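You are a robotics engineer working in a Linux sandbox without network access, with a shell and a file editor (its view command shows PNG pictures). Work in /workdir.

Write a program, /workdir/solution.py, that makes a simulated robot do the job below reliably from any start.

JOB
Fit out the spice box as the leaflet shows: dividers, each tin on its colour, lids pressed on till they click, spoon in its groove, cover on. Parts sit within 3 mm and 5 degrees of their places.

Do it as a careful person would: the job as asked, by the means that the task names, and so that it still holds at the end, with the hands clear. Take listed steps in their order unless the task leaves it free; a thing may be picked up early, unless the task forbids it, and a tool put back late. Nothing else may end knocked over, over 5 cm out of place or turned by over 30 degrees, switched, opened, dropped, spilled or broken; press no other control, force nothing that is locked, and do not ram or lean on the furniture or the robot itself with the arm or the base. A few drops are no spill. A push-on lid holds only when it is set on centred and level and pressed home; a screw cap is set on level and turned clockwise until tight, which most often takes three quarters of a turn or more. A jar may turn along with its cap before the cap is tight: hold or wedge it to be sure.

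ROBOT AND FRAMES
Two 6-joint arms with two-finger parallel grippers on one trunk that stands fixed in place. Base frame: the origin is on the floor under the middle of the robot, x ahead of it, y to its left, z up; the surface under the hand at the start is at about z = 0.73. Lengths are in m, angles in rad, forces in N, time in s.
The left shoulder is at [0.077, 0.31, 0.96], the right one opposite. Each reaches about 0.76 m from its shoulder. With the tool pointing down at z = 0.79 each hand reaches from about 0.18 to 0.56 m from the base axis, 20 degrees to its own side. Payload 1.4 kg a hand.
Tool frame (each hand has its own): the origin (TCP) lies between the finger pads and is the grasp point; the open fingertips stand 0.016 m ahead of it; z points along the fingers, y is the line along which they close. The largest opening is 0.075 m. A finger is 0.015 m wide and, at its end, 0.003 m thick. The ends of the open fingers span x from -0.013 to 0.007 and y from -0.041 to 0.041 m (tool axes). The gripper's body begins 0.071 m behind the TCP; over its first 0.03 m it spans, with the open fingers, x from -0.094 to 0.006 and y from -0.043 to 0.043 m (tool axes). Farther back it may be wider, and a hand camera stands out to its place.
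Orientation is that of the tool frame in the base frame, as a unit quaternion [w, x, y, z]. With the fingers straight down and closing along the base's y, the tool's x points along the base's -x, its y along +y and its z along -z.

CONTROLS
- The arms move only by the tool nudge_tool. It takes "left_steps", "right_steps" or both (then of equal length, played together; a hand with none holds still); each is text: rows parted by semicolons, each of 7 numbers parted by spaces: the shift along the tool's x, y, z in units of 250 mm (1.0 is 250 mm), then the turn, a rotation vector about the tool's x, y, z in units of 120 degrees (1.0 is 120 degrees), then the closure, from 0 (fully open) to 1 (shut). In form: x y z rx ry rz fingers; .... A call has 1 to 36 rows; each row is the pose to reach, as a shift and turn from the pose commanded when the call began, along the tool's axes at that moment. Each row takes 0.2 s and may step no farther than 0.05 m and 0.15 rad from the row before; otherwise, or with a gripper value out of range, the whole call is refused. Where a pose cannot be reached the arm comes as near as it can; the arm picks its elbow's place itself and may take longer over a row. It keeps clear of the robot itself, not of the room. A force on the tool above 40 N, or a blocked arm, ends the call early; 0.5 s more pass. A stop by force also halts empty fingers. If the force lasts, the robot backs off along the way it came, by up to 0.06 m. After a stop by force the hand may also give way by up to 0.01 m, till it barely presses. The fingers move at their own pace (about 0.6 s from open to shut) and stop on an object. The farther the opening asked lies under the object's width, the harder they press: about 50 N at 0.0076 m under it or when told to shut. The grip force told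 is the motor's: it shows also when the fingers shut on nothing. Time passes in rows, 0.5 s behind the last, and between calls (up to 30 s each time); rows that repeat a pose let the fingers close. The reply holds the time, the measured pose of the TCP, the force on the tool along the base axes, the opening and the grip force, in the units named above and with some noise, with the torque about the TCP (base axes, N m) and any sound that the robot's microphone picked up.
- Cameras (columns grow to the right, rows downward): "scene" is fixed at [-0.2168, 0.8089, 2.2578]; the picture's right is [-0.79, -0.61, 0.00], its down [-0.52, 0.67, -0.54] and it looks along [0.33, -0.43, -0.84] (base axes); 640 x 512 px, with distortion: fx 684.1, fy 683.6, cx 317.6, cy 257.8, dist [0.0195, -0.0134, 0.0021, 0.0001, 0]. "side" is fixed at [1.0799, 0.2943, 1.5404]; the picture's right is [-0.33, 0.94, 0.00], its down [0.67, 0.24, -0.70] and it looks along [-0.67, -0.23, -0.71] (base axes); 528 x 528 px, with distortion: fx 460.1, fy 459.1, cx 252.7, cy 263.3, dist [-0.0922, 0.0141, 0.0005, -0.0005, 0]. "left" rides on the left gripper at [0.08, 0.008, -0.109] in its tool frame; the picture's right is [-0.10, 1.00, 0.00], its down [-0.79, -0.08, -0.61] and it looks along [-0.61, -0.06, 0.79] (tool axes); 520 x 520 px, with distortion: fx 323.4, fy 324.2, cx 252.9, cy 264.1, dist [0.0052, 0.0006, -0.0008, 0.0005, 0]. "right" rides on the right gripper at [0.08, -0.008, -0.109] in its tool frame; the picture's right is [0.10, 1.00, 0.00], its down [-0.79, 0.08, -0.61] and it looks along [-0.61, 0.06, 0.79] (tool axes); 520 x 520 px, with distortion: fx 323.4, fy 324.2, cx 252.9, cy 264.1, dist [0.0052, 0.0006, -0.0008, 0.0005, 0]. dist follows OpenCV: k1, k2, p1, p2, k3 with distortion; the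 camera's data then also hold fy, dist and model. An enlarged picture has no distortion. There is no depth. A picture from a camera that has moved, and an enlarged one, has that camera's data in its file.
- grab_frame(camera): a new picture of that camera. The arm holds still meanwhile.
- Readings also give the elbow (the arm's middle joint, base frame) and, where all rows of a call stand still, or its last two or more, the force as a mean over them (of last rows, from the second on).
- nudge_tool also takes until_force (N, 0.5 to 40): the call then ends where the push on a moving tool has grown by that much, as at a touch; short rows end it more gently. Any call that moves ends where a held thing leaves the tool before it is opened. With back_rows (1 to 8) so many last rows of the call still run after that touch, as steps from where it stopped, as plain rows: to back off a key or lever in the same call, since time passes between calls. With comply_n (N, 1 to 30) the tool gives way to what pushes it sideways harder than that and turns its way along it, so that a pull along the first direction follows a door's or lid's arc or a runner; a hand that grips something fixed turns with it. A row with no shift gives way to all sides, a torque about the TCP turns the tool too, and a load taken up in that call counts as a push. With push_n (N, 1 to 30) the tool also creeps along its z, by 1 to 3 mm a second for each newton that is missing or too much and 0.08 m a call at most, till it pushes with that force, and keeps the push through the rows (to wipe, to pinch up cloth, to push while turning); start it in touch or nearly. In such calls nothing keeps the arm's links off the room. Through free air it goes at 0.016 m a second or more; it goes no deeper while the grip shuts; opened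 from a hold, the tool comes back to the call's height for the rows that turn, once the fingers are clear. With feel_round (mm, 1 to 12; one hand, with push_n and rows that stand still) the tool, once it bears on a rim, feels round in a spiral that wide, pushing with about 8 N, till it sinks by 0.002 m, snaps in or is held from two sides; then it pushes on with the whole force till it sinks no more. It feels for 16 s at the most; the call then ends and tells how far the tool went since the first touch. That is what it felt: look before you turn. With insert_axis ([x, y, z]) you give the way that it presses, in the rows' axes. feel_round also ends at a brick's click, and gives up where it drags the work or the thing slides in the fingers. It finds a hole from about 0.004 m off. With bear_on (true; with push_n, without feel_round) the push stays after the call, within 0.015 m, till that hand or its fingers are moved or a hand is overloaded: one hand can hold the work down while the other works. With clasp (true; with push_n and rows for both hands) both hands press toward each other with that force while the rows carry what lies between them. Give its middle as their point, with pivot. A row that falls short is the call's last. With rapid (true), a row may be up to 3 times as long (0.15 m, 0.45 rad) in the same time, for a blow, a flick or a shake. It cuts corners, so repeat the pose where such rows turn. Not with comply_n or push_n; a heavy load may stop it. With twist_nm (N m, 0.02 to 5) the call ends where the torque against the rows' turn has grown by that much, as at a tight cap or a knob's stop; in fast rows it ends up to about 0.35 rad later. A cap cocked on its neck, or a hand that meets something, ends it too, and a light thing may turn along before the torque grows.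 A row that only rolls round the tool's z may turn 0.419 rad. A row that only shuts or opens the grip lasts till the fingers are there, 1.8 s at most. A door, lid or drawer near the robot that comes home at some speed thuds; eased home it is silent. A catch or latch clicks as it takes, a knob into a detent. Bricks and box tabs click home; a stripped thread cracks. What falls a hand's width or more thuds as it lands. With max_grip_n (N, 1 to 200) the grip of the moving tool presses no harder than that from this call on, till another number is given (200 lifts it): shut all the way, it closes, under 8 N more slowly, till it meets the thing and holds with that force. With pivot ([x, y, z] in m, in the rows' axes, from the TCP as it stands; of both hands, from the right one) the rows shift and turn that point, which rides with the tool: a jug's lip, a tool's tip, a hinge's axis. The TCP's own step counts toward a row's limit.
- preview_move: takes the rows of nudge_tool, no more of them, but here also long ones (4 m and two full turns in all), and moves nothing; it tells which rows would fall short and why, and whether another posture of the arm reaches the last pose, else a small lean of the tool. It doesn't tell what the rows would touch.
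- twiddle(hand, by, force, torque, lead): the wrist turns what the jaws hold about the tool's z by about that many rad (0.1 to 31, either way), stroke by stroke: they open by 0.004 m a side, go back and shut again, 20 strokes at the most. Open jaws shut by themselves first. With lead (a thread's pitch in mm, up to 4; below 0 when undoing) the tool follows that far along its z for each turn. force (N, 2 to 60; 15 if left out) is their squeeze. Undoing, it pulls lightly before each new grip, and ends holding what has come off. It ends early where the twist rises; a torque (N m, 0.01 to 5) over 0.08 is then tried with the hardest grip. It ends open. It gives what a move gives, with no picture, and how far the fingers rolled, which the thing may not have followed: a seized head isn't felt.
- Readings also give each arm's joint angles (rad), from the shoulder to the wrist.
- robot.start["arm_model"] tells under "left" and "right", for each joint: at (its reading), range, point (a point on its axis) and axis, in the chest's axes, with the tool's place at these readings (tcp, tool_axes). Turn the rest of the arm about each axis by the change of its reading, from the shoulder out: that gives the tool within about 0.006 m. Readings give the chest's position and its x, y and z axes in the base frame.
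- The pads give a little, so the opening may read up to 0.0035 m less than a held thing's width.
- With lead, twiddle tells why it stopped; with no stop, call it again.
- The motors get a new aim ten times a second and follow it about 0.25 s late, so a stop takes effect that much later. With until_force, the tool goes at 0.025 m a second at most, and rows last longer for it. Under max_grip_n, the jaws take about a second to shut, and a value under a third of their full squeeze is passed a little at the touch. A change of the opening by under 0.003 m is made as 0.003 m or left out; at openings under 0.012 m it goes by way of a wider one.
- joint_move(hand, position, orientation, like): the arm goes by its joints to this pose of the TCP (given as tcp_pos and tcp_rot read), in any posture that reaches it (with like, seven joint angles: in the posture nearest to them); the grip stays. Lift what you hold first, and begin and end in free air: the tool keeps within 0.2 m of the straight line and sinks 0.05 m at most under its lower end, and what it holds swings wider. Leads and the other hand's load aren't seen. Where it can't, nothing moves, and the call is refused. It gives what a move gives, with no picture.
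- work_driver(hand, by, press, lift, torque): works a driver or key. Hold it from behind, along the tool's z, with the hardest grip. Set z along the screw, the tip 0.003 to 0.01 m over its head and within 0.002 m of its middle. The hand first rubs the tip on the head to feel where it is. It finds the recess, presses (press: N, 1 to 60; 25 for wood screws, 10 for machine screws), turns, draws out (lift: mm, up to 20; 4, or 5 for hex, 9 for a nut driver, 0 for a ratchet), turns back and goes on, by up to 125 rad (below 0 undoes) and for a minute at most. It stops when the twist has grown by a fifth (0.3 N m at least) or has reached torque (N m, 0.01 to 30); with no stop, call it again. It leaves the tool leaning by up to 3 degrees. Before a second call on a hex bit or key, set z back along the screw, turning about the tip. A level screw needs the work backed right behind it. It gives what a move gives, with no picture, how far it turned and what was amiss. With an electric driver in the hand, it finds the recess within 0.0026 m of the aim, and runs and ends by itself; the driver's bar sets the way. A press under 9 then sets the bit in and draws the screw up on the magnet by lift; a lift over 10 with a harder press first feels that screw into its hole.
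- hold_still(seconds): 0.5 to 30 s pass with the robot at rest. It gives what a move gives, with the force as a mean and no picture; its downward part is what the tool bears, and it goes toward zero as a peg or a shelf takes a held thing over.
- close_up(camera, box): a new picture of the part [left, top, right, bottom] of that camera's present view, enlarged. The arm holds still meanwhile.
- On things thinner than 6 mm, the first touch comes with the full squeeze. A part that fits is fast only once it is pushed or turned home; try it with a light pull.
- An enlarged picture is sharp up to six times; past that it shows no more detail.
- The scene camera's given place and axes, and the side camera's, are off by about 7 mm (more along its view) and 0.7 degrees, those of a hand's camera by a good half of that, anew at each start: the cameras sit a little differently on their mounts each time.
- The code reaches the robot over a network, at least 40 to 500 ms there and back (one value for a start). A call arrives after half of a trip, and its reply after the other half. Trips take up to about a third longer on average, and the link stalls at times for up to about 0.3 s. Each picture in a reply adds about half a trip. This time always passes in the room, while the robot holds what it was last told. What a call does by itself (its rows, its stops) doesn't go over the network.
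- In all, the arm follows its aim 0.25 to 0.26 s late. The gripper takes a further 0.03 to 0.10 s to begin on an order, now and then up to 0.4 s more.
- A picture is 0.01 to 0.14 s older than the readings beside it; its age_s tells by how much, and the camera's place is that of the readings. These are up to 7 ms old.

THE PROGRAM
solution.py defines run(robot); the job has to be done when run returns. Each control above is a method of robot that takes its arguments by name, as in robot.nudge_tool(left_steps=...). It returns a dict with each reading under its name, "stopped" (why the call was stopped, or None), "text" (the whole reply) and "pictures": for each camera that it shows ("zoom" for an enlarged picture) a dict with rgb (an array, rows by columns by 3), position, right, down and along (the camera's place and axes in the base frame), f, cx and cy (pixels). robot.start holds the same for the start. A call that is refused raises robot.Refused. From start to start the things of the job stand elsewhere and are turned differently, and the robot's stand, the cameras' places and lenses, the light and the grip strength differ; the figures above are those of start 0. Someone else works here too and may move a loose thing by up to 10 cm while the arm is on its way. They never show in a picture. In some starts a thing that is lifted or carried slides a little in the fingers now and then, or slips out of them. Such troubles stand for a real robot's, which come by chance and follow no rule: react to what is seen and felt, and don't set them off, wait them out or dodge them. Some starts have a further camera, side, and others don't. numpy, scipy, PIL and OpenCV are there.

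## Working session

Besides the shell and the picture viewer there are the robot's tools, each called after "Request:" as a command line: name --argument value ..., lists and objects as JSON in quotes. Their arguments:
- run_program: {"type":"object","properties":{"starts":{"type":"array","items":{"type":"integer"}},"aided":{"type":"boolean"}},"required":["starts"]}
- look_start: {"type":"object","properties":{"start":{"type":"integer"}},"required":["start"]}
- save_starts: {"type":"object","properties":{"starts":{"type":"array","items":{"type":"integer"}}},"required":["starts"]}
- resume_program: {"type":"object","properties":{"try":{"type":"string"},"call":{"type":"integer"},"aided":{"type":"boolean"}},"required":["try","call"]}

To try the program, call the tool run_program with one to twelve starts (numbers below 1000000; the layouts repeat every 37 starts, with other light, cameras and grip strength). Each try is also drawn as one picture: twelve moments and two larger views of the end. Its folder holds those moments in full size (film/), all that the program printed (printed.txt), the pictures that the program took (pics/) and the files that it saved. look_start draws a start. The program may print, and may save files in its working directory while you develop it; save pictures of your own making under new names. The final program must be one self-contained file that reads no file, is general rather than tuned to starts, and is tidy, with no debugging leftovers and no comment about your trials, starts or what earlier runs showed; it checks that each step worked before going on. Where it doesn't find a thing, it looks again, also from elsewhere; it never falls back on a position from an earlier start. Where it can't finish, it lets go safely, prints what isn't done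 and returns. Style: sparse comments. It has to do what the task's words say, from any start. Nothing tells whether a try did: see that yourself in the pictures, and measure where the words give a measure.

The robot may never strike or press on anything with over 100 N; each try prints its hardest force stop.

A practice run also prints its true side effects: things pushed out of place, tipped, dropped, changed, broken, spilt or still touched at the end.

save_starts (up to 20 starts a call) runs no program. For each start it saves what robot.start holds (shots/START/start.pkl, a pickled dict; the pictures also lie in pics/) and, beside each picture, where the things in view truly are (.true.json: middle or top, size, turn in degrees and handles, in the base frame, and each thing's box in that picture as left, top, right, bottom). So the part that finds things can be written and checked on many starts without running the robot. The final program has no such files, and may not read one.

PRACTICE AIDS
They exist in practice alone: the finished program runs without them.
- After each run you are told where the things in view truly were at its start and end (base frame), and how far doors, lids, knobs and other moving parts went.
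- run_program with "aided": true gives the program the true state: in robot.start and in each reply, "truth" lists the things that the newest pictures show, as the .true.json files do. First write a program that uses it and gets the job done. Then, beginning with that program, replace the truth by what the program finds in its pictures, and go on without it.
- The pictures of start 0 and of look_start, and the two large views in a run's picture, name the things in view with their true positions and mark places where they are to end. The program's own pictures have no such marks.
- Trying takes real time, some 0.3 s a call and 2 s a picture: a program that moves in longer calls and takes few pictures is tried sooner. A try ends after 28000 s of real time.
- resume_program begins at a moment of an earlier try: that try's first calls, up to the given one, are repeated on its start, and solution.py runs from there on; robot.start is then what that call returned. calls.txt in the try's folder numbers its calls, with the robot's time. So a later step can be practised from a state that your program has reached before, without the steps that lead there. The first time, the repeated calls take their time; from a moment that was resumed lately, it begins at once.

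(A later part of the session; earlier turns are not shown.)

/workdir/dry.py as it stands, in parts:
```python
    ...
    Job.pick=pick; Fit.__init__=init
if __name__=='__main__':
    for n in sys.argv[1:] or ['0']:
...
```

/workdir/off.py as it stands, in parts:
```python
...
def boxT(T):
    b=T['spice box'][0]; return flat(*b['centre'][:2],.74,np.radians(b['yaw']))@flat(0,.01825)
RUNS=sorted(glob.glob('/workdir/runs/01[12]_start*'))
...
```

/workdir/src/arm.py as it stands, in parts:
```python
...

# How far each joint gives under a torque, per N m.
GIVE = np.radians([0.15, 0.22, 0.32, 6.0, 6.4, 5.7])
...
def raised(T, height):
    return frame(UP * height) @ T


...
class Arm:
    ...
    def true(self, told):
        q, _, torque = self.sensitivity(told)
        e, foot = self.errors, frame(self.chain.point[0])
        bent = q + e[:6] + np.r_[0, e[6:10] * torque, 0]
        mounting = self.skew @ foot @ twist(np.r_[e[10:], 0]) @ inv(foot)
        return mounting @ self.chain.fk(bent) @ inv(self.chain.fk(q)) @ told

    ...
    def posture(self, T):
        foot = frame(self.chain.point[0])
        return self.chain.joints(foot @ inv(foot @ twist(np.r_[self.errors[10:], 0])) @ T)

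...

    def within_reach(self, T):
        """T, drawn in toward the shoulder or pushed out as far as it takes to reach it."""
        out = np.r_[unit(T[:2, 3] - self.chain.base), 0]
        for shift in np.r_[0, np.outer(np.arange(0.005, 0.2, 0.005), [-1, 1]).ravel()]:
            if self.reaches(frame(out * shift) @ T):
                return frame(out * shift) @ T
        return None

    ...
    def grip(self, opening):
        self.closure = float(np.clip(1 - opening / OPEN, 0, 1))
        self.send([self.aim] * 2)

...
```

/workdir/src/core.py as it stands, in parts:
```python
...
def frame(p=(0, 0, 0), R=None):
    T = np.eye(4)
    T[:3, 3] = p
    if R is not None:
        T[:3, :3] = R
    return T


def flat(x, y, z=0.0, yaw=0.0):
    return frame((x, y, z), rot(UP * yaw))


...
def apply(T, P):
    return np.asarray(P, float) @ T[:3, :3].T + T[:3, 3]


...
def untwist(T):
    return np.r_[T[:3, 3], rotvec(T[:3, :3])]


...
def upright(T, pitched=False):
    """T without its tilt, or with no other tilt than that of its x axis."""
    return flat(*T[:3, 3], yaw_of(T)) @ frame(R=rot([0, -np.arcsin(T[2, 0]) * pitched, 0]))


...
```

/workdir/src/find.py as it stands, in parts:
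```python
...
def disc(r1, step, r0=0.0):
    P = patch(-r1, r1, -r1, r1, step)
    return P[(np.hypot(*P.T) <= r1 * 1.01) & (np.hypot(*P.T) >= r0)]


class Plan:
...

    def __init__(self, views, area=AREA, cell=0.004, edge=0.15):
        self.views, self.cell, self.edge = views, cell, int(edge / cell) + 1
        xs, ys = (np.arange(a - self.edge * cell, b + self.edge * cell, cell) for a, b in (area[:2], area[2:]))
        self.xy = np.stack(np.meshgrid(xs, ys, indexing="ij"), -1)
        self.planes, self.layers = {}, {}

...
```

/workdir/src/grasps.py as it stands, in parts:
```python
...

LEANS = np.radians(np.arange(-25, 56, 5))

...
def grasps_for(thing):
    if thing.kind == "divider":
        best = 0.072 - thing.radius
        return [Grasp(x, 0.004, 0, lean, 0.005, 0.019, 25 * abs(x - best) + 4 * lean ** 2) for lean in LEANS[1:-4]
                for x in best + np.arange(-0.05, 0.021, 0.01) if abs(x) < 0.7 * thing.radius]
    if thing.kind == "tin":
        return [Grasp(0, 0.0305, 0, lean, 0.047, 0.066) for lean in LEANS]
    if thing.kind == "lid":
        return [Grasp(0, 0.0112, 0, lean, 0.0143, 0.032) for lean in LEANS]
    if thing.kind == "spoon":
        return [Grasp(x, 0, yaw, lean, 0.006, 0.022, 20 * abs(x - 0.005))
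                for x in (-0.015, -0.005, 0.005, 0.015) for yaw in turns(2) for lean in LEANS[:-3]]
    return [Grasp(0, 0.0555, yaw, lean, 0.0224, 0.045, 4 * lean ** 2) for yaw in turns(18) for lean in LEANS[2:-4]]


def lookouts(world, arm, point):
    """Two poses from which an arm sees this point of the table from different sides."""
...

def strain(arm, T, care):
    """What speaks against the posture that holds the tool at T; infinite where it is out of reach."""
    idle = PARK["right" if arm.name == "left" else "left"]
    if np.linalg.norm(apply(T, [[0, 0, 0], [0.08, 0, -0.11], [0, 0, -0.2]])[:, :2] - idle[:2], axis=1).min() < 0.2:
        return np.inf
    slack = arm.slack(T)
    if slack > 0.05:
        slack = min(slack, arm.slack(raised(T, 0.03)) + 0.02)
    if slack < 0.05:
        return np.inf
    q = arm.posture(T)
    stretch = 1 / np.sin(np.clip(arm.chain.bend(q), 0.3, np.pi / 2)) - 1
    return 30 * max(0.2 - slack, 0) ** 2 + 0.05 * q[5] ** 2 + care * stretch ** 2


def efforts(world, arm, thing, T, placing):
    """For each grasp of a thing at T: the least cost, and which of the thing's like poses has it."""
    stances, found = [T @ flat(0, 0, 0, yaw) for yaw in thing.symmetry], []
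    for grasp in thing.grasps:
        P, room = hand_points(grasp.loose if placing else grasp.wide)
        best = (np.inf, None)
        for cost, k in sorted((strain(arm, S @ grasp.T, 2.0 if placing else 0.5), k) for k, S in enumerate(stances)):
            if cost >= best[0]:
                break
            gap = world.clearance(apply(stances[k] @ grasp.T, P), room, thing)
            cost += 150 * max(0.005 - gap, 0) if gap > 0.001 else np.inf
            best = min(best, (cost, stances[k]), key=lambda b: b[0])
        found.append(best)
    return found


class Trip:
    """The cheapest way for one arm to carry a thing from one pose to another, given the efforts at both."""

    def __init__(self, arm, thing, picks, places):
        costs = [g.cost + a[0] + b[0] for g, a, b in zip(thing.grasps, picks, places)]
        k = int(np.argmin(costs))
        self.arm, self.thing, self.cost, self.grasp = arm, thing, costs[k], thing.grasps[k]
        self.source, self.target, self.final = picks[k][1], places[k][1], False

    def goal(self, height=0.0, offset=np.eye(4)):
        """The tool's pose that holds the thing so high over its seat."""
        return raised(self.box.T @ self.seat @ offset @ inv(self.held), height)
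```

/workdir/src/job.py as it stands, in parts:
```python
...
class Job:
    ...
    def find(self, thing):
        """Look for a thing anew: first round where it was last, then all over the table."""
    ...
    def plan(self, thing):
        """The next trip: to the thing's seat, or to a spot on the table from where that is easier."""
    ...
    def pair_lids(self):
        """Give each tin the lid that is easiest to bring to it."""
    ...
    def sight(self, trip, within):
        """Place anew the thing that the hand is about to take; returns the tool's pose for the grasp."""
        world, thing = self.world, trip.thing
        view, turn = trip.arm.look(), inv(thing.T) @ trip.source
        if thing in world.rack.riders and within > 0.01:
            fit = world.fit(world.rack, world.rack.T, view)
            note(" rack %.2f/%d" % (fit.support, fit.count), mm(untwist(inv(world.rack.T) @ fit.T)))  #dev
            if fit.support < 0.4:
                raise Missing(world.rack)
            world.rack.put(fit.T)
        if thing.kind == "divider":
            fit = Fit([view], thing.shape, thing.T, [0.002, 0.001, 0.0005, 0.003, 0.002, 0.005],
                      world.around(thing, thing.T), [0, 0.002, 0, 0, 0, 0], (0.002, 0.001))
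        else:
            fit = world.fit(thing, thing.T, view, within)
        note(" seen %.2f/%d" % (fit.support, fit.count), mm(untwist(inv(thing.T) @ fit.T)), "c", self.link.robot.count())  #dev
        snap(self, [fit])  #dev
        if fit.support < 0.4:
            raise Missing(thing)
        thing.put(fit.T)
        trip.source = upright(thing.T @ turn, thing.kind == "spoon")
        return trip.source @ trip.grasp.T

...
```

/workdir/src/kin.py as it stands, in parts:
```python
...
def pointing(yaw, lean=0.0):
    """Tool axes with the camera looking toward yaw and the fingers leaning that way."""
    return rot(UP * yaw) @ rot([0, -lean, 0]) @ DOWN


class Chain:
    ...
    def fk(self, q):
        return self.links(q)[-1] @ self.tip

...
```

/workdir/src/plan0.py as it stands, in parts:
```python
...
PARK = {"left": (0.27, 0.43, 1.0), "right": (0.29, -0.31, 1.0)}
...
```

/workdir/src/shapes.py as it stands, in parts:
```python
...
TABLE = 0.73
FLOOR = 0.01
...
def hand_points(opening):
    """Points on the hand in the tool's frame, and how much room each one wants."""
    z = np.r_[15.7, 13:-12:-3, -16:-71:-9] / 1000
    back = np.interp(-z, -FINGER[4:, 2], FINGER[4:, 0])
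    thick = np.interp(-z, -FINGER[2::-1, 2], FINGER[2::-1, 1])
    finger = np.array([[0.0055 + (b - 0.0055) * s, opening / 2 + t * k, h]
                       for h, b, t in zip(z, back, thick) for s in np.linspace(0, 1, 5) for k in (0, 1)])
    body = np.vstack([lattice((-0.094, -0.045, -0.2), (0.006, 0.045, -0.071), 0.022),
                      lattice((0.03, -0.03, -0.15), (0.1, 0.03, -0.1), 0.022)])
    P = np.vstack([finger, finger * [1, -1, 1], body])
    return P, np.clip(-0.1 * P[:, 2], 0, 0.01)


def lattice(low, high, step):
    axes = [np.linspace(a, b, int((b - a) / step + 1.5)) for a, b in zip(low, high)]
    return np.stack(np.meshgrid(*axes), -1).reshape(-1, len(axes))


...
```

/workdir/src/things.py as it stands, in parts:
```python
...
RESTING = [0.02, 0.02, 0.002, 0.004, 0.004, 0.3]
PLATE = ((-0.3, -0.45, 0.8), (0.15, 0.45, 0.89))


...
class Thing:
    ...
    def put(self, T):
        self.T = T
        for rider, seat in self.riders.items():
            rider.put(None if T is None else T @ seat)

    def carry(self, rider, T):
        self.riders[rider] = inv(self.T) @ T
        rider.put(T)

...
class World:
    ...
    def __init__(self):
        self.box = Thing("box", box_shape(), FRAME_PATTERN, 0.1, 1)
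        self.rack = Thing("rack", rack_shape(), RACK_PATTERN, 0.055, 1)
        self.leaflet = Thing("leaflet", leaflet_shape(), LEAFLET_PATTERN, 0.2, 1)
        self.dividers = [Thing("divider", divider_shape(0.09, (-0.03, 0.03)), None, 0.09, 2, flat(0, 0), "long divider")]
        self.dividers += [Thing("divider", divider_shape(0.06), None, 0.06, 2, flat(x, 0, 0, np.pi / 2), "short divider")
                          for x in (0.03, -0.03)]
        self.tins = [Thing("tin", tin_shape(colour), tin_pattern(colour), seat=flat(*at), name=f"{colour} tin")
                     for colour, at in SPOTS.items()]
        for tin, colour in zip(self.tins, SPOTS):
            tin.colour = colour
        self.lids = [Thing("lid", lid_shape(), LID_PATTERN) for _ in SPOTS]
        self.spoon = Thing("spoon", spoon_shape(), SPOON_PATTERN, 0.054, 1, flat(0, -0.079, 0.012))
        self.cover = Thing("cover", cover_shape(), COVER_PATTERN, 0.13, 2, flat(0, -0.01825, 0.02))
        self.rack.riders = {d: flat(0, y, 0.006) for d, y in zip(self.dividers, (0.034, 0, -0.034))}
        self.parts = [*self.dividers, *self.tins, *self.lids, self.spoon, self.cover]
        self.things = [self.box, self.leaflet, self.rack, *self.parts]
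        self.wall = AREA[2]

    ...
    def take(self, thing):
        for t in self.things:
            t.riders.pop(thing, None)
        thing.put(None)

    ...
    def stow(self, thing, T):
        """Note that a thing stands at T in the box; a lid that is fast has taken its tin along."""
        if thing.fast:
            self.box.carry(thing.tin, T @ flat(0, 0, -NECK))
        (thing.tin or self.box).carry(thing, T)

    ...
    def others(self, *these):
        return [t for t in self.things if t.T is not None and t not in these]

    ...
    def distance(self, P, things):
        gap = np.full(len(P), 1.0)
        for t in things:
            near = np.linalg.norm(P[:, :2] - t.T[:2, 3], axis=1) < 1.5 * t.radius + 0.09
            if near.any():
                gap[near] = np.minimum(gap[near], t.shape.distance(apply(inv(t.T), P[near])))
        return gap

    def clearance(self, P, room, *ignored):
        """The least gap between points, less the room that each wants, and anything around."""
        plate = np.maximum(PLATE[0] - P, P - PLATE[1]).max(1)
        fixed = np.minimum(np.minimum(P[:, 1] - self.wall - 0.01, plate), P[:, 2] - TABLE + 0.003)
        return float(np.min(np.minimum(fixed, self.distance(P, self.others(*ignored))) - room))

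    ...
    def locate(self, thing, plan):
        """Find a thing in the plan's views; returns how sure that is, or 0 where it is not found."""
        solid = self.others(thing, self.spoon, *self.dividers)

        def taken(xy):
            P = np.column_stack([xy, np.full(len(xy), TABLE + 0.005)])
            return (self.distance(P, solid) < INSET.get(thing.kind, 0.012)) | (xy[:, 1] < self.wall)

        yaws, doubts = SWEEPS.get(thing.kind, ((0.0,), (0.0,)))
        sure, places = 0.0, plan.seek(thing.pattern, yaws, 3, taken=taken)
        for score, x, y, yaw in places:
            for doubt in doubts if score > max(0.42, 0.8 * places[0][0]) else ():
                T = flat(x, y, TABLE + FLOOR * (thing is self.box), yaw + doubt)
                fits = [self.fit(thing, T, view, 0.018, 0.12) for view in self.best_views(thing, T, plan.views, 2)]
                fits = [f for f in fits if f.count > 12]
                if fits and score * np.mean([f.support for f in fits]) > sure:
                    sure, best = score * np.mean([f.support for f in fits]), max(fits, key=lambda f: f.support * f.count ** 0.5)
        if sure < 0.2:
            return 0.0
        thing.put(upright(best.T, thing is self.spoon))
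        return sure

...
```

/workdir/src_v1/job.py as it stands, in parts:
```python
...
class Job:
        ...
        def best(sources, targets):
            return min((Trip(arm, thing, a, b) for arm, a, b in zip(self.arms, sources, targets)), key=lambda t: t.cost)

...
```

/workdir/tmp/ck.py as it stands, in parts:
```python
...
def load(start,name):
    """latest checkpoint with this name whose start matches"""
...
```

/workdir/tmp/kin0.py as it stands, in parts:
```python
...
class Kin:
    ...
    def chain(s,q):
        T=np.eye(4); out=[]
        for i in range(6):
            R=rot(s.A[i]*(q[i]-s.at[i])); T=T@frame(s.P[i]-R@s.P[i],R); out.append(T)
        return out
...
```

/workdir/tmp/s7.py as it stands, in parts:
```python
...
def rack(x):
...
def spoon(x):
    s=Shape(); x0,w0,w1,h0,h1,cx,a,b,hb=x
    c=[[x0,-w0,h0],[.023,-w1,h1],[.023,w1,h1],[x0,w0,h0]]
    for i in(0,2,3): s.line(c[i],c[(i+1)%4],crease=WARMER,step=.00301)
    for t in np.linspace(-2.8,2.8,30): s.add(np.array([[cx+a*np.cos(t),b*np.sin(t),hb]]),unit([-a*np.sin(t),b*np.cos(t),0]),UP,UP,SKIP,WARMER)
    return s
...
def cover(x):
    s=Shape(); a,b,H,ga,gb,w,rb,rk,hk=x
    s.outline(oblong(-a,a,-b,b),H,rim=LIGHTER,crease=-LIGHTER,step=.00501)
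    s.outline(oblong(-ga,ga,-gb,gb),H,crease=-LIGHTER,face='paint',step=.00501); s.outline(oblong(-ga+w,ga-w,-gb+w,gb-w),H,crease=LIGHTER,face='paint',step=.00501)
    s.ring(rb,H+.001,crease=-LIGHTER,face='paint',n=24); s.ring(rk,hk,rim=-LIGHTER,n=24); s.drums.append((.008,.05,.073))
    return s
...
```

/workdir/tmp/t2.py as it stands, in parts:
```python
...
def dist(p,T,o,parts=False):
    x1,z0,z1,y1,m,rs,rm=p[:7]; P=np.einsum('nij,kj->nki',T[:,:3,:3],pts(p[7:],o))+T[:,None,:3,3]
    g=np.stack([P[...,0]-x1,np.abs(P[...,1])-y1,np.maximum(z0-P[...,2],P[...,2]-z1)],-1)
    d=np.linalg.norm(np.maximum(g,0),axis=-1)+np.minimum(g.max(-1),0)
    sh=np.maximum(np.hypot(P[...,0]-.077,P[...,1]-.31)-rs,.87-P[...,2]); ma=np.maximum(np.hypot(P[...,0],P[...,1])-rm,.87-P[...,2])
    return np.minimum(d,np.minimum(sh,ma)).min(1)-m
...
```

```bash
cd /workdir && cat >> tmp/t2.py <<'E'
print('low only')
D=[(o,B[B[:,2,3]<.8],F[F[:,2,3]<.8]) for o,B,F in D]
p=least_squares(res,p0,loss='soft_l1',f_scale=.002,max_nfev=40).x; print(p[:7],p[7:])
for o,B,F in D:
    d=dist(p,B,o); print(np.percentile(d,[0,2,10,50,90,98,100])*1e3, np.percentile(dist(p,F,o),[0,1])*1e3)
    for i in np.argsort(-abs(d))[:5]: print('%.1f'%(d[i]*1e3),B[i][:3,3].round(3),-B[i][0,:3].round(2))
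o,B,F=D[1]
for T in sorted(B,key=lambda T:T[0,2]):
    if abs(T[0,0])<.3 and T[1,3]<.4: print(T[:3,3].round(3),-T[0,:3].round(2))
E
./py tmp/t2.py | sed -n '/low only/,$p'; cat > tmp/t3.py <<'E'
import json,glob,numpy as np
for s in range(37):
    T={}
    for f in glob.glob(f'/workdir/shots/{s}/pics/*.true.json'):
        d=json.load(open(f))
        for t in (d if isinstance(d,list) else d['things']): T[(t['name'],tuple(t['centre']))]=t
    sp=[t for t in T.values() if 'spoon' in t['name']]
    near=[(t['name'][:8],t['centre'][:2]) for t in T.values() if t['centre'][0]<.25 and 'spoon' not in t['name']]
    print(s,[(t['centre'],t['yaw'],t['tilt']) for t in sp],near)
E
./py tmp/t3.py
```

```text
low only
[ 0.1752  0.7794  0.8648  0.4488 -0.0116  0.045   0.05  ] [-0.0882 -0.0059  0.0388 -0.0577 -0.0917  0.0964 -0.1041  0.0154]
[-13.8568 -10.2095  -2.978    0.1605   5.3145  11.6475  14.0331] [-12.3797  -4.6059]
14.0 [0.17  0.523 0.76 ] [ 0.82 -0.57 -0.12]
-13.9 [0.24  0.029 0.74 ] [ 0.47 -0.85 -0.24]
-13.8 [0.236 0.39  0.74 ] [ 0.81 -0.49 -0.32]
13.1 [0.245 0.158 0.74 ] [-0.5  -0.83  0.26]
-12.9 [0.249 0.027 0.74 ] [ 0.63 -0.75 -0.2 ]
[-13.9449 -10.9773  -6.2651   0.1402   4.4346   6.5115  12.3562] [-11.5437  -3.0494]
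-13.9 [0.242 0.053 0.737] [ 0.31 -0.88 -0.37]
12.4 [0.207 0.368 0.777] [ 0.99 -0.05 -0.14]
-12.0 [0.215 0.064 0.737] [ 0.47 -0.88 -0.05]
-11.0 [ 0.23  -0.032  0.737] [ 0.56 -0.82 -0.08]
-11.0 [0.216 0.277 0.783] [ 0.35 -0.92 -0.15]
[0.178 0.363 0.737] [ 0.24 -0.91  0.34]
[0.18  0.222 0.737] [ 0.19 -0.94  0.29]
[0.187 0.303 0.737] [-0.02 -0.97  0.25]
[0.188 0.257 0.737] [ 0.02 -0.98  0.21]
[0.19  0.271 0.737] [0.03 0.98 0.2 ]
[0.195 0.014 0.737] [-0.02 -0.99  0.15]
[0.193 0.343 0.737] [ 0.27 -0.96  0.08]
[0.193 0.325 0.737] [ 0.2  -0.98  0.08]
[0.194 0.355 0.737] [ 0.14 -0.99  0.06]
[0.197 0.329 0.737] [ 0.08 -1.    0.02]
[0.198 0.063 0.77 ] [ 0.26 -0.96  0.  ]
[0.199 0.12  0.737] [ 0.14 -0.99  0.  ]
[0.205 0.274 0.737] [ 0.02  1.   -0.  ]
[0.206 0.277 0.737] [-0.02  1.   -0.01]
[0.211 0.317 0.737] [ 0.28  0.96 -0.01]
[0.207 0.259 0.781] [ 0.04  1.   -0.01]
[0.215 0.083 0.737] [-0.12 -0.99 -0.01]
[0.207 0.368 0.761] [ 0.17  0.99 -0.02]
[0.2   0.153 0.737] [ 0.12 -0.99 -0.02]
[0.2   0.175 0.737] [ 0.11 -0.99 -0.02]
[0.207 0.251 0.737] [ 0.13  0.99 -0.02]
[0.216 0.263 0.737] [-0.12 -0.99 -0.02]
[0.211 0.333 0.737] [ 0.25  0.97 -0.03]
[0.226 0.112 0.737] [-0.21 -0.98 -0.04]
[0.217 0.202 0.737] [-0.14 -0.99 -0.05]
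[0.21  0.267 0.737] [ 0.12  0.99 -0.05]
[0.224 0.256 0.737] [-0.21 -0.97 -0.08]
[0.216 0.359 0.737] [ 0.23  0.97 -0.08]
[0.212 0.312 0.737] [ 0.23  0.97 -0.09]
[0.234 0.092 0.737] [-0.25 -0.96 -0.12]
[0.232 0.124 0.737] [-0.1  -0.97 -0.23]
[0.251 0.191 0.762] [-0.28 -0.9  -0.33]
0 [([0.339, 0.245, 0.733], 124.0, 0)] []
1 [([0.293, 0.036, 0.744], -90.0, 0)] []
2 [([0.227, 0.284, 0.733], 110.0, 0)] [('ginger t', [0.181, -0.108]), ('cinnamon', [0.191, 0.007]), ('pepper t', [0.242, -0.325])]
3 [([0.486, -0.057, 0.733], 163.0, 0)] []
4 [([0.302, 0.193, 0.733], -122.0, 0)] []
5 [([0.309, 0.104, 0.733], 60.0, 0)] []
6 [([0.276, 0.129, 0.74], -103.0, 19)] []
7 [([0.271, 0.18, 0.739], -91.0, 6)] []
8 [([0.397, 0.163, 0.74], -84.0, 7)] []
9 [([0.312, 0.27, 0.733], -47.0, 0)] []
10 [([0.328, 0.104, 0.742], -101.0, 11)] []
11 [([0.406, 0.073, 0.744], -76.0, 14)] []
12 [([0.204, 0.093, 0.733], -72.0, 0)] [('cinnamon', [0.213, -0.226])]
13 [([0.322, 0.247, 0.739], 110.0, 8)] []
14 [([0.323, 0.211, 0.733], -112.0, 0)] []
15 [([0.246, 0.369, 0.733], 89.0, 0)] []
16 [([0.204, 0.257, 0.733], -126.0, 0)] [('short di', [0.247, 0.392]), ('short di', [0.213, 0.389]), ('ginger t', [0.188, 0.016]), ('pepper t', [0.243, -0.195]), ('fennel t', [0.245, -0.073]), ('tin lid', [0.238, -0.333])]
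17 [([0.359, 0.209, 0.739], 53.0, 8)] []
18 [([0.379, 0.191, 0.733], 57.0, 0)] []
19 [([0.233, -0.07, 0.733], -94.0, 0)] [('short di', [0.245, 0.344]), ('short di', [0.212, 0.35]), ('pepper t', [0.204, -0.184]), ('tin lid', [0.224, -0.274])]
20 [([0.279, 0.247, 0.739], 26.0, 26)] []
21 [([0.213, 0.185, 0.744], -92.0, 0)] [('short di', [0.232, 0.345]), ('cinnamon', [0.21, -0.099]), ('fennel t', [0.197, 0.03]), ('tin lid', [0.207, -0.32])]
22 [([0.263, 0.232, 0.733], 169.0, 0)] [('short di', [0.245, 0.356])]
23 [([0.362, -0.061, 0.733], -84.0, 0)] []
24 [([0.271, 0.18, 0.733], -141.0, 0)] [('short di', [0.242, 0.325]), ('ginger t', [0.229, -0.006])]
25 [([0.21, 0.189, 0.744], -68.0, 0)] [('short di', [0.248, 0.351]), ('short di', [0.215, 0.36]), ('ginger t', [0.208, 0.034]), ('pepper t', [0.211, -0.095])]
26 [([0.255, 0.111, 0.735], 100.0, 5)] [('short di', [0.227, 0.37]), ('ginger t', [0.229, 0.263]), ('cinnamon', [0.217, -0.252])]
27 [([0.291, 0.246, 0.733], 66.0, 0)] []
28 [([0.526, 0.165, 0.733], 91.0, 0)] [('short di', [0.243, 0.418]), ('short di', [0.21, 0.426]), ('ginger t', [0.207, 0.035]), ('cinnamon', [0.202, -0.282]), ('cloves t', [0.214, -0.053]), ('tin lid', [0.24, -0.183])]
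29 [([0.272, 0.241, 0.733], -28.0, 0)] [('tin lid', [0.246, -0.146])]
30 [([0.31, 0.229, 0.733], 148.0, 0)] []
31 [([0.266, 0.167, 0.733], -85.0, 0)] [('short di', [0.24, 0.385]), ('short di', [0.207, 0.379]), ('fennel t', [0.211, -0.144])]
32 [([0.338, 0.247, 0.744], -138.0, 0)] []
33 [([0.242, 0.203, 0.733], -76.0, 0)] []
34 [([0.317, 0.02, 0.737], 8.0, 0)] []
35 [([0.266, 0.088, 0.738], -151.0, 7)] [('tin lid', [0.227, -0.346])]
36 [([0.383, 0.225, 0.733], -88.0, 0)] []
```

```bash
cd /workdir && python - <<'E'
import pickle
for s in (0,3,8,12):
    L=pickle.load(open(f'runs/032_start{s}/log.pkl','rb'))
    print(s,[(i,r['heard']) for i,(n,k,r,t) in enumerate(L) if r.get('heard')])
L=pickle.load(open(f'runs/032_start8/log.pkl','rb'))
print([l for l in L[197][2]['text'].split('\n') if not l.startswith(('left','truth'))])
import collections
for s in (0,3,12):
    L=pickle.load(open(f'runs/032_start{s}/log.pkl','rb')); d=collections.defaultdict(float); c=collections.Counter()
    for a,b in zip(L,L[1:]): d[b[0]]+=b[3]-a[3]; c[b[0]]+=1
    print({k:(c[k],round(v)) for k,v in d.items()})
E
```

```text
0 [(403, 'snap'), (503, 'snap'), (551, 'snap'), (632, 'snap'), (712, 'snap'), (791, 'snap')]
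3 [(399, 'snap'), (488, 'snap'), (524, 'snap'), (585, 'snap'), (621, 'snap'), (734, 'snap')]
8 []
12 [(409, 'snap'), (475, 'snap'), (512, 'snap'), (554, 'snap'), (586, 'snap'), (652, 'snap')]
['t: 342.7', 'right_tcp_pos: [0.623, 0.0584, 0.8185]', 'right_tcp_rot: [0.365, -0.214, 0.899, 0.109]', 'right_wrist_force: [6.4, 3.2, -1.5]', 'right_moment: [-0.04, 0.03, -0.02]', 'right_opening: 0.0455', 'right_grip_force: 57.2', 'right_joint angles: [0.569, 1.344, 0.0, 0.464, 0.553, 1.602, 0.089]', 'right_elbow: [0.294, -0.151, 1.0191]', "right joints allow a turn about the tool's z of: [1.92, -2.094]", 'chest position: [0.0001, 0.0, 0.9599]', 'chest axes: [[1.0, 0.0, 0.0], [0.0, 1.0, 0.0], [0.0, 0.0, 1.0]]', 'stops so far: 1, the hardest at 40 N', 'stopped in row 7 (right hand): the force on the tool passed its limit at 40 N (the readings are from after the stop); the commanded pose is now the measured one']
{'grab_frame': (273, 223), 'nudge_tool': (496, 1164), 'close_up': (183, 147), 'hold_still': (16, 18), 'joint_move': (6, 4)}
{'grab_frame': (233, 177), 'nudge_tool': (452, 986), 'close_up': (155, 106), 'hold_still': (17, 19), 'joint_move': (8, 7)}
{'grab_frame': (187, 142), 'nudge_tool': (344, 746), 'close_up': (115, 83), 'hold_still': (15, 16)}
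```

```bash
cd /workdir && cat > tmp/t4.py <<'E'
exec(open('/workdir/tmp/t2.py').read().split('def pts')[0])
for o,B,F in D:
    P=hand_points(o)[0]
    def gap(T,x1,z0,z1):
        Q=np.einsum('nij,kj->nki',T[:,:3,:3],P)+T[:,None,:3,3]
        g=np.stack([Q[...,0]-x1,np.abs(Q[...,1])-.45,np.maximum(z0-Q[...,2],Q[...,2]-z1)],-1)
        return (np.linalg.norm(np.maximum(g,0),axis=-1)+np.minimum(g.max(-1),0)).min(1)
    b=B[(B[:,2,3]<.83)&(B[:,1,3]<.45)]
    for pl in((.15,.8,.87),(.15,.79,.86),(.15,.78,.87),(.15,.78,.85),(.145,.79,.86)):
        d=gap(b,*pl); print(o,pl,np.percentile(d,[0,2,10,50,90,98,100]).round(4)*1e3)
E
./py tmp/t4.py
```

```text
0.075 (0.15, 0.8, 0.87) [-28.6 -21.8 -14.    4.   15.7  26.2  29.5]
0.075 (0.15, 0.79, 0.86) [-28.3 -18.6 -10.5   5.9  15.7  26.5  29.5]
0.075 (0.15, 0.78, 0.87) [-28.6 -21.8 -14.    4.   15.7  26.2  29.5]
0.075 (0.15, 0.78, 0.85) [-26.2 -18.6  -6.    9.1  16.1  26.7  29.5]
0.075 (0.145, 0.79, 0.86) [-27.4 -15.8  -6.7   9.8  20.7  31.4  34.5]
0.02 (0.15, 0.8, 0.87) [-26.7 -18.6 -14.    2.1  10.   13.   15.9]
0.02 (0.15, 0.79, 0.86) [-19.7 -15.1  -9.6   3.2  11.3  13.4  15. ]
0.02 (0.15, 0.78, 0.87) [-26.7 -18.6 -14.3   2.1   9.9  11.8  14. ]
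0.02 (0.15, 0.78, 0.85) [-15.3 -12.   -6.6   4.4  14.   16.   21.5]
0.02 (0.145, 0.79, 0.86) [-18.5 -13.5  -7.5   7.9  16.   18.   20. ]
```

```bash
cd /workdir && cat > tmp/t4.py <<'E'
exec(open('/workdir/tmp/t2.py').read().split('def pts')[0])
D=[(o,B[(B[:,2,3]<.86)&(B[:,1,3]<.44)],F[(F[:,2,3]<.86)&(F[:,1,3]<.44)&(F[:,0,3]<.27)]) for o,B,F in D]
MOVE=np.array([1,1,1,1,0,0,0])
def dist(p,T,o):
    z0,z1=p[:2]; S=p[2:].reshape(-1,4)+np.outer(MOVE,[0,o/2,0,0]); S=np.vstack([S,S*[1,-1,1,1]])
    P=np.einsum('nij,kj->nki',T[:,:3,:3],S[:,:3])+T[:,None,:3,3]
    g=np.stack([P[...,0]-.15,np.maximum(z0-P[...,2],P[...,2]-z1)],-1)
    return (np.linalg.norm(np.maximum(g,0),axis=-1)+np.minimum(g.max(-1),0)-S[:,3]).min(1)
def res(p): return np.concatenate([np.r_[dist(p,B,o),np.minimum(dist(p,F,o),0)] for o,B,F in D]+[.03*(p-p0)])
rng=np.random.default_rng(0); best=None
for it in range(16):
    p0=np.r_[.8,.86,(np.array([[0,0,.012,.015],[0,.015,-.055,.025],[-.06,.01,-.06,.025],[-.03,0,-.02,.015],[-.08,.03,-.09,.028],[0,.03,-.09,.028],[.085,0,-.115,.025]])+rng.normal(0,.008,(7,4))*[1,1,1,.3]).ravel()]
    r=least_squares(res,p0,loss='soft_l1',f_scale=.003,max_nfev=40)
    if best is None or r.cost<best.cost: best=r
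p=best.x; print(p[:2]); print((p[2:].reshape(-1,4)*1e3).round())
for o,B,F in D:
    d=dist(p,B,o); print(len(d),np.percentile(d,[0,2,10,50,90,98,100])*1e3, np.percentile(dist(p,F,o),[0,1])*1e3)
E
time ./py tmp/t4.py
```

```text
[0.8058 0.8568]
[[  -2.   -3.  -26.   30.]
 [  -0.   17.  -61.   24.]
 [ -85.    9.  -63.   30.]
 [ -19.    2.  -21.   27.]
 [ -78.   30.  -83.   28.]
 [ -16.   57. -124.    0.]
 [ 110.   28. -110.   -0.]]
192 [-34.6828 -12.8256  -4.3459  -0.0735   4.6413  11.2627  16.6888] [-34.6828 -13.9196]
178 [-24.14   -14.1432  -3.815    0.5444   6.034   14.3002  24.8755] [-24.14   -17.2024]
real	0m28.040s
user	0m54.930s
sys	0m0.084s
```

```bash
cd /workdir && python - <<'E'
import re
def sub(f,a,b,n=1):
    s=open(f).read(); assert a in s,(f,a); open(f,'w').write(s.replace(a,b,n))
sub('src/shapes.py','''    P = np.vstack([finger, finger * [1, -1, 1], body])''','''    finger = np.vstack([finger, lattice((-0.08, opening / 2, -0.08), (0, opening / 2 + 0.022, -0.065), 0.022)])
    P = np.vstack([finger, finger * [1, -1, 1], body])''')
sub('src/things.py','''PLATE = ((-0.3, -0.45, 0.8), (0.15, 0.45, 0.89))
''','')
sub('src/things.py','''        plate = np.maximum(PLATE[0] - P, P - PLATE[1]).max(1)
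        fixed = np.minimum(np.minimum(P[:, 1] - self.wall - 0.01, plate), P[:, 2] - TABLE + 0.003)
''','''        fixed = np.minimum(P[:, 1] - self.wall - 0.01, P[:, 2] - TABLE + 0.006)
''')
sub('src/things.py','flat(0, -0.079, 0.012)','flat(0, -0.079, 0.02)')
sub('src/arm.py','''# How far each joint gives''','''# The plate that carries the arms.
PLATE = np.array([[-0.3, -0.46, 0.79], [0.15, 0.46, 0.86]])
# How far each joint gives''')
sub('src/arm.py','''    def within_reach(self, T):''','''    def berth(self, T, P):
        """The gap that the motors reckon between these points of the hand and the robot's plate or shoulder."""
        if T[0, 3] > 0.32:
            return 0.05
        P = apply(self.chain.fk(self.posture(T) - self.errors[:6]), P)
        shoulder = np.maximum(np.linalg.norm(P[:, :2] - self.chain.base, axis=1) - 0.045, PLATE[1, 2] - P[:, 2])
        return float(np.minimum(np.maximum(PLATE[0] - P, P - PLATE[1]).max(1), shoulder).min())

    def within_reach(self, T):''')
s=open('src/grasps.py').read()
a=s.index('def strain'); b=s.index('class Trip')
s=s[:a]+'''def strain(arm, T, care):
    """What speaks against the posture that holds the tool at T; infinite where it is out of reach."""
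    idle = PARK["right" if arm.name == "left" else "left"]
    if np.linalg.norm(apply(T, [[0, 0, 0], [0.08, 0, -0.11], [0, 0, -0.2]])[:, :2] - idle[:2], axis=1).min() < 0.2:
        return np.inf
    slack = arm.slack(T)
    if slack > 0.05:
        slack = min(slack, arm.slack(raised(T, 0.03)) + 0.02)
    if slack < 0.05:
        return np.inf
    q = arm.posture(T)
    bend = 2 * np.arccos(min(np.cos(arm.chain.bend(q) / 2) + 0.012, 0.997))
    return 30 * max(0.2 - slack, 0) ** 2 + 0.05 * q[5] ** 2 + care * (1 / np.sin(min(bend, np.pi / 2)) - 1) ** 2


def efforts(world, arm, thing, T, placing):
    """For each grasp of a thing at T: the least cost, and the pose in which the hand then has the thing.

    Near the robot, a flat thing may be rolled a little in taking it.
    """
    rolls = (0, -0.08, 0.08, -0.16, 0.16) if thing.kind in ("divider", "spoon") and T[0, 3] < 0.3 and not placing else (0,)
    stances = [(20 * roll ** 2, thing.stand(T) @ frame(R=rot(UP * yaw) @ rot([roll, 0, 0])))
               for yaw in thing.symmetry for roll in rolls]
    found = []
    for grasp in thing.grasps:
        P, room = hand_points(grasp.loose if placing else grasp.wide)
        best = (np.inf, None)
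        for cost, S in sorted(((c + strain(arm, S @ grasp.T, 2.0 if placing else 0.4), S) for c, S in stances),
                              key=lambda s: s[0]):
            if cost >= best[0]:
                break
            gap, berth = world.clearance(apply(S @ grasp.T, P), room, thing), arm.berth(S @ grasp.T, P)
            if gap > 0.001 and berth > -0.005:
                cost += 150 * max(0.005 - gap, 0) + 120 * max(0.018 - berth, 0)
                best = min(best, (cost, S), key=lambda b: b[0])
        found.append(best)
    return found


'''+s[b:]
open('src/grasps.py','w').write(s)
sub('src/things.py','''    def carry(self''','''    def stand(self, T):
        """T without the tilt that the thing would not keep in a grip."""
        return upright(T, self.kind == "spoon")

    def carry(self''')
sub('src/things.py','thing.put(upright(best.T, thing is self.spoon))','thing.put(thing.stand(best.T))')
sub('src/job.py','inv(thing.T) @ trip.source','inv(thing.stand(thing.T)) @ trip.source')
sub('src/job.py','upright(thing.T @ turn, thing.kind == "spoon")','thing.stand(thing.T) @ turn')
sub('src/find.py','edge=0.15','edge=0.19')
sub('src/grasps.py','LEANS = np.radians(np.arange(-25, 56, 5))','LEANS = np.radians(np.arange(-30, 56, 5))')
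sub('src/grasps.py','LEANS[1:-4]','LEANS[2:-4]')
sub('src/grasps.py','for lean in LEANS[2:-4]]\n\n\ndef lookouts','for lean in LEANS[3:-4]]\n\n\ndef lookouts')
E
cat > tmp/plan37.py <<'E'
from tmp.ck import *
import json
def truth(s):
    T={}
    for f in glob.glob(f'/workdir/shots/{s}/pics/*.true.json'):
        d=json.load(open(f))
        for t in (d if isinstance(d,list) else d['things']): T[(t['name'],tuple(t['centre']))]=t
    return list(T.values())
NAMES=dict(cinnamon='red',ginger='yellow',cardamom='green',fennel='blue',pepper='black',cloves='purple')
def build(s):
    class S: start=pickle.load(open(f'/workdir/shots/{s}/start.pkl','rb')); Refused=Exception
    J=Job(S()); W=J.world; k=0; ds=[]
    for t in truth(s):
        n,c,y=t['name'],t['centre'],np.radians(t['yaw'])
        if n=='spice box': W.box.put(flat(*c[:2],TABLE+FLOOR,y)@flat(0,.01825))
        elif n=='long divider': L=flat(*c[:2],TABLE,y)
        elif n=='short divider': ds.append(c)
        elif n=='tin lid' and k<6: W.lids[k].put(flat(*c[:2],TABLE)); k+=1
        elif n.endswith(' tin'): [x for x in W.tins if x.colour==NAMES[n.split()[0]]][0].put(flat(*c[:2],TABLE))
        elif 'spoon' in n: W.spoon.put(flat(*c[:2],c[2]-.003,y))
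        elif 'cover' in n: W.cover.put(flat(*c[:2],TABLE,y))
    if apply(inv(L),ds[0])[1]>0: L=L@flat(0,0,0,np.pi)
    W.rack.put(L@flat(0,-.034)); W.wall=-.46
    xy=lattice((.2,-.45),(.8,.55),.004); J.bare=xy[W.distance(np.c_[xy,np.full(len(xy),TABLE+.004)],W.others())>.004]
    return J
def go(s):
    J=build(s); W=J.world; out=[]
    W.parts=[t for t in W.parts if t.T is not None]; 
    for t in W.parts:
        if t.kind=='lid' and t.tin is None: J.pair_lids()
        for leg in range(3):
            try: tr=J.plan(t)
            except Trouble: out.append(t.name[:3]+':XXX'); break
            a=tr.arm; b=[a.chain.bend(a.posture(T@tr.grasp.T)) for T in(tr.source,tr.target)]
            be=a.berth(tr.source@tr.grasp.T,hand_points(tr.grasp.wide)[0]); roll=np.arcsin(tr.source[2,1])
            if tr.cost>2.5 or be<.016 or abs(roll)>.01 or b[1]<.65: out.append('%s:%s%s c%.1f l%.0f b%.2f/%.2f'%(t.name[:3],a.name[0].upper(),'f' if tr.final else 'r',tr.cost,np.degrees(tr.grasp.lean),*b)+(' be%.0f'%(be*1e3))*(be<.02)+(' ro%.2f'%roll)*(abs(roll)>.01))
            if t.kind=='tin': J.bare=np.vstack([J.bare,disc(.035,.004)+t.T[:2,3]])
            W.take(t)
            if tr.final: W.stow(t,W.box.T@tr.seat); break
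            t.put(tr.target)
    print(s,' | '.join(out),flush=True)
if __name__=='__main__':
    for s in sys.argv[1:]: go(int(s))
E
export OMP_NUM_THREADS=1; (./py tmp/plan37.py $(seq 0 2 36) > tmp/pa.txt 2>&1 &  ./py tmp/plan37.py $(seq 1 2 35) > tmp/pb.txt 2>&1; wait); sort -n tmp/pa.txt tmp/pb.txt
```

```text
                                                                                                                                                                                                                                   ~~~~~~~~~~~~~~~~^^~~~~~~~~~~~~~~
                                                                                                                                                                                                                                   ~~~~~~~~~~~~~~~~^^~~~~~~~~~~~~~~
                           ~~^^^^^^^^
                           ~~^^^^^^^^
    for s in sys.argv[1:]: go(int(s))
    for s in sys.argv[1:]: go(int(s))
    if tr.cost>2.5 or be<.016 or abs(roll)>.01 or b[1]<.65: out.append('%s:%s%s c%.1f l%.0f b%.2f/%.2f'%(t.name[:3],a.name[0].upper(),'f' if tr.final else 'r',tr.cost,np.degrees(tr.grasp.lean),*b)+(' be%.0f'%(be*1e3))*(be<.02)+(' ro%.2f'%roll)*(abs(roll)>.01))
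    if tr.cost>2.5 or be<.016 or abs(roll)>.01 or b[1]<.65: out.append('%s:%s%s c%.1f l%.0f b%.2f/%.2f'%(t.name[:3],a.name[0].upper(),'f' if tr.final else 'r',tr.cost,np.degrees(tr.grasp.lean),*b)+(' be%.0f'%(be*1e3))*(be<.02)+(' ro%.2f'%roll)*(abs(roll)>.01))
  File "/workdir/tmp/plan37.py", line 36, in go
  File "/workdir/tmp/plan37.py", line 36, in go
  File "/workdir/tmp/plan37.py", line 43, in <module>
  File "/workdir/tmp/plan37.py", line 43, in <module>
Traceback (most recent call last):
Traceback (most recent call last):
TypeError: can't multiply sequence by non-int of type 'numpy.bool'
TypeError: can't multiply sequence by non-int of type 'numpy.bool'
1 
3 
```

```bash
cd /workdir && sed -i 's/\*(be<.02)/*bool(be<.02)/; s/\*(abs(roll)>.01))$/*bool(abs(roll)>.01))/' tmp/plan37.py; export OMP_NUM_THREADS=1; (./py tmp/plan37.py $(seq 0 2 36) > tmp/pa.txt 2>&1 &  ./py tmp/plan37.py $(seq 1 2 35) > tmp/pb.txt 2>&1; wait); sort -n tmp/pa.txt tmp/pb.txt
```

```text
Still running in the background as job /tmp/bash_jobs.1000/903183038f9c (pid 5994).
```

```bash
cd /workdir && sort -n tmp/pa.txt tmp/pb.txt
```

```text
0 lid:Rf c4.4 l40 b0.73/0.84
1 
2 
3 
4 lid:Rf c3.4 l35 b0.72/0.72
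5 lid:Rf c2.7 l35 b0.64/1.09
6 
7 
8 lon:Lf c11.7 l35 b1.42/0.49 | sho:Lf c3.3 l25 b1.66/0.84 | sho:Lf c2.6 l20 b1.83/0.89 | red:Rr c2.5 l35 b0.67/1.52 | red:Lf c3.9 l35 b2.35/0.65 | blu:Rf c9.4 l50 b0.53/1.19 | lid:Lf c2.6 l35 b1.64/0.87 | lid:Lf c4.1 l35 b2.08/0.63 | cov:Lf c2.8 l30 b0.70/0.94
9 red:Rf c2.9 l35 b0.82/0.78 | lid:Rr c4.0 l40 b0.71/1.64 | lid:Rf c3.3 l35 b0.65/0.76
10 yel:Rr c2.6 l35 b0.65/2.05
11 lon:Lf c3.6 l-20 b1.63/0.64 | sho:Lf c3.3 l25 b1.83/0.76 | sho:Lf c2.5 l20 b2.00/0.95 | red:Rf c4.4 l40 b2.10/0.76 | lid:XXX | lid:XXX
12 spo:Lr c0.8 l-20 b1.58/1.02 be18 ro-0.08
13 gre:Rf c3.1 l35 b0.62/0.83 | lid:XXX
14 cov:Lf c3.5 l30 b0.51/1.45
15 
16 sho:Lf c0.6 l0 b2.49/1.51 be19 ro-0.08 | spo:Lf c1.5 l-20 b2.22/2.21 be18 ro-0.08
17 lid:Rf c3.0 l35 b0.71/0.81 | lid:Rf c7.4 l45 b0.53/0.79
18 sho:XXX | blu:Lf c2.9 l35 b1.63/0.82 | pur:Rf c12.0 l55 b0.61/1.42 | lid:Lf c2.7 l35 b0.67/1.36 | lid:Lf c2.7 l35 b1.74/0.84
19 sho:Lf c0.5 l0 b2.38/1.41 be20 ro0.08
20 lid:Rf c7.1 l45 b0.53/0.88
21 spo:Lf c0.6 l-5 b2.49/1.72 be18 ro-0.08
22 
23 lid:XXX | lid:XXX | lid:Rf c7.5 l45 b0.49/0.89 | spo:Lf c2.6 l-20 b1.37/0.64
24 pur:Rf c2.7 l35 b0.64/1.01
25 sho:Lf c0.5 l-5 b2.28/1.41 ro0.08 | lid:Rf c8.1 l45 b0.45/1.09 | spo:Lf c0.7 l-10 b2.10/1.76 be16 ro-0.08
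26 
27 lid:Rf c8.8 l50 b0.65/1.25
28 sho:Lf c0.5 l-5 b2.11/1.43 be18 ro0.08 | lid:Rf c2.9 l35 b0.60/1.06
29 
30 lid:Rf c4.4 l40 b0.62/0.97
31 sho:Lf c1.0 l-5 b2.50/1.25 be15 ro-0.08
32 lid:Rr c8.4 l45 b0.43/1.74
33 
34 pur:Rf c3.5 l35 b0.83/0.75 | lid:Rf c5.3 l40 b0.51/0.92
35 spo:Lf c0.6 l10 b1.92/1.35 be20 ro-0.08
36 lid:Rr c3.3 l35 b0.51/1.53
```

```bash
cd /workdir && cat > tmp/t5.py <<'E'
from tmp.plan37 import *
for s in range(37):
    T=truth(s); L=[t['centre'] for t in T if t['name']=='tin lid']
    r=sorted(min(np.hypot(c[0]-.057,c[1]+.31),np.hypot(c[0]-.057,c[1]-.31)) for c in L)
    if r[-1]>.66: print(s,len(L),[round(float(x),3) for x in r[-3:]],[c[:2] for c in L if min(np.hypot(c[0]-.057,c[1]+.31),np.hypot(c[0]-.057,c[1]-.31))>.68])
J=build(18); W=J.world; print(J.arms[0].chain.base.round(3).tolist(), mm(untwist(W.box.T)))
for d in W.dividers:
    print(d.name,mm(untwist(d.T)))
    for T,p in((d.T,False),(W.box.T@d.seat,True)):
        e=efforts(W,J.arms[0],d,T,p); print(sorted({round(np.degrees(g.lean)) for g,c in zip(d.grasps,e) if np.isfinite(c[0])}))
    W.take(d); W.stow(d,W.box.T@d.seat)
a=J.arms[1]; ch=a.chain
for lean in (50,55,60,65,70):
  for z in (.738,.75):
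    Rm=pointing(0,np.radians(lean))@rot([0,0,1.4])
    out=[]
    for r in np.arange(.6,.8,.002):
        T=frame(np.r_[ch.base+[r,0],z]-Rm@[0,0,.0157],Rm); out.append((r,ch.bend(a.posture(T))))
    P=apply(T,hand_points(0)[0])
    print(lean,z,[round(float(max(r for r,b in out if b>m)),3) for m in(.5,.35,.2)],'low %.3f'%P[:,2].min())
E
./py tmp/t5.py
```

```text
11 4 [0.539, 0.719, 0.74] [[0.785, -0.177], [0.775, -0.274]]
13 4 [0.531, 0.604, 0.744] [[0.761, -0.068]]
17 4 [0.593, 0.616, 0.671] []
20 4 [0.442, 0.555, 0.67] []
23 4 [0.658, 0.674, 0.735] [[0.791, -0.277]]
25 4 [0.441, 0.506, 0.676] []
27 4 [0.502, 0.592, 0.68] []
32 4 [0.472, 0.601, 0.675] []
[0.06, 0.3] 560.2 122.1 740.0 0.0 0.0 -7.0
long divider 437.0 368.0 736.0 0.0 0.0 -82.0
[-20, -15, -10, -5, 0, 5, 10, 15, 20, 25, 30, 35]
[0, 5, 10, 15, 20, 25, 30, 35]
short divider 403.3 363.3 736.0 0.0 0.0 -82.0
[-20, -15, -10, -5, 0, 5, 10, 15, 20, 25, 30, 35]
[]
short divider 369.7 358.5 736.0 0.0 0.0 -82.0
[-20, -15, -10, -5, 0, 5, 10, 15, 20, 25, 30, 35]
[-15, -10, -5, 0, 5, 10, 15, 20, 25, 30, 35]
50 0.738 [0.708, 0.716, 0.722] low 0.735
50 0.75 [0.708, 0.718, 0.722] low 0.747
55 0.738 [0.72, 0.728, 0.734] low 0.735
55 0.75 [0.722, 0.73, 0.734] low 0.747
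60 0.738 [0.73, 0.738, 0.744] low 0.735
60 0.75 [0.732, 0.74, 0.746] low 0.747
65 0.738 [0.736, 0.746, 0.75] low 0.734
65 0.75 [0.74, 0.748, 0.752] low 0.746
70 0.738 [0.742, 0.75, 0.756] low 0.725
70 0.75 [0.744, 0.752, 0.758] low 0.737
```

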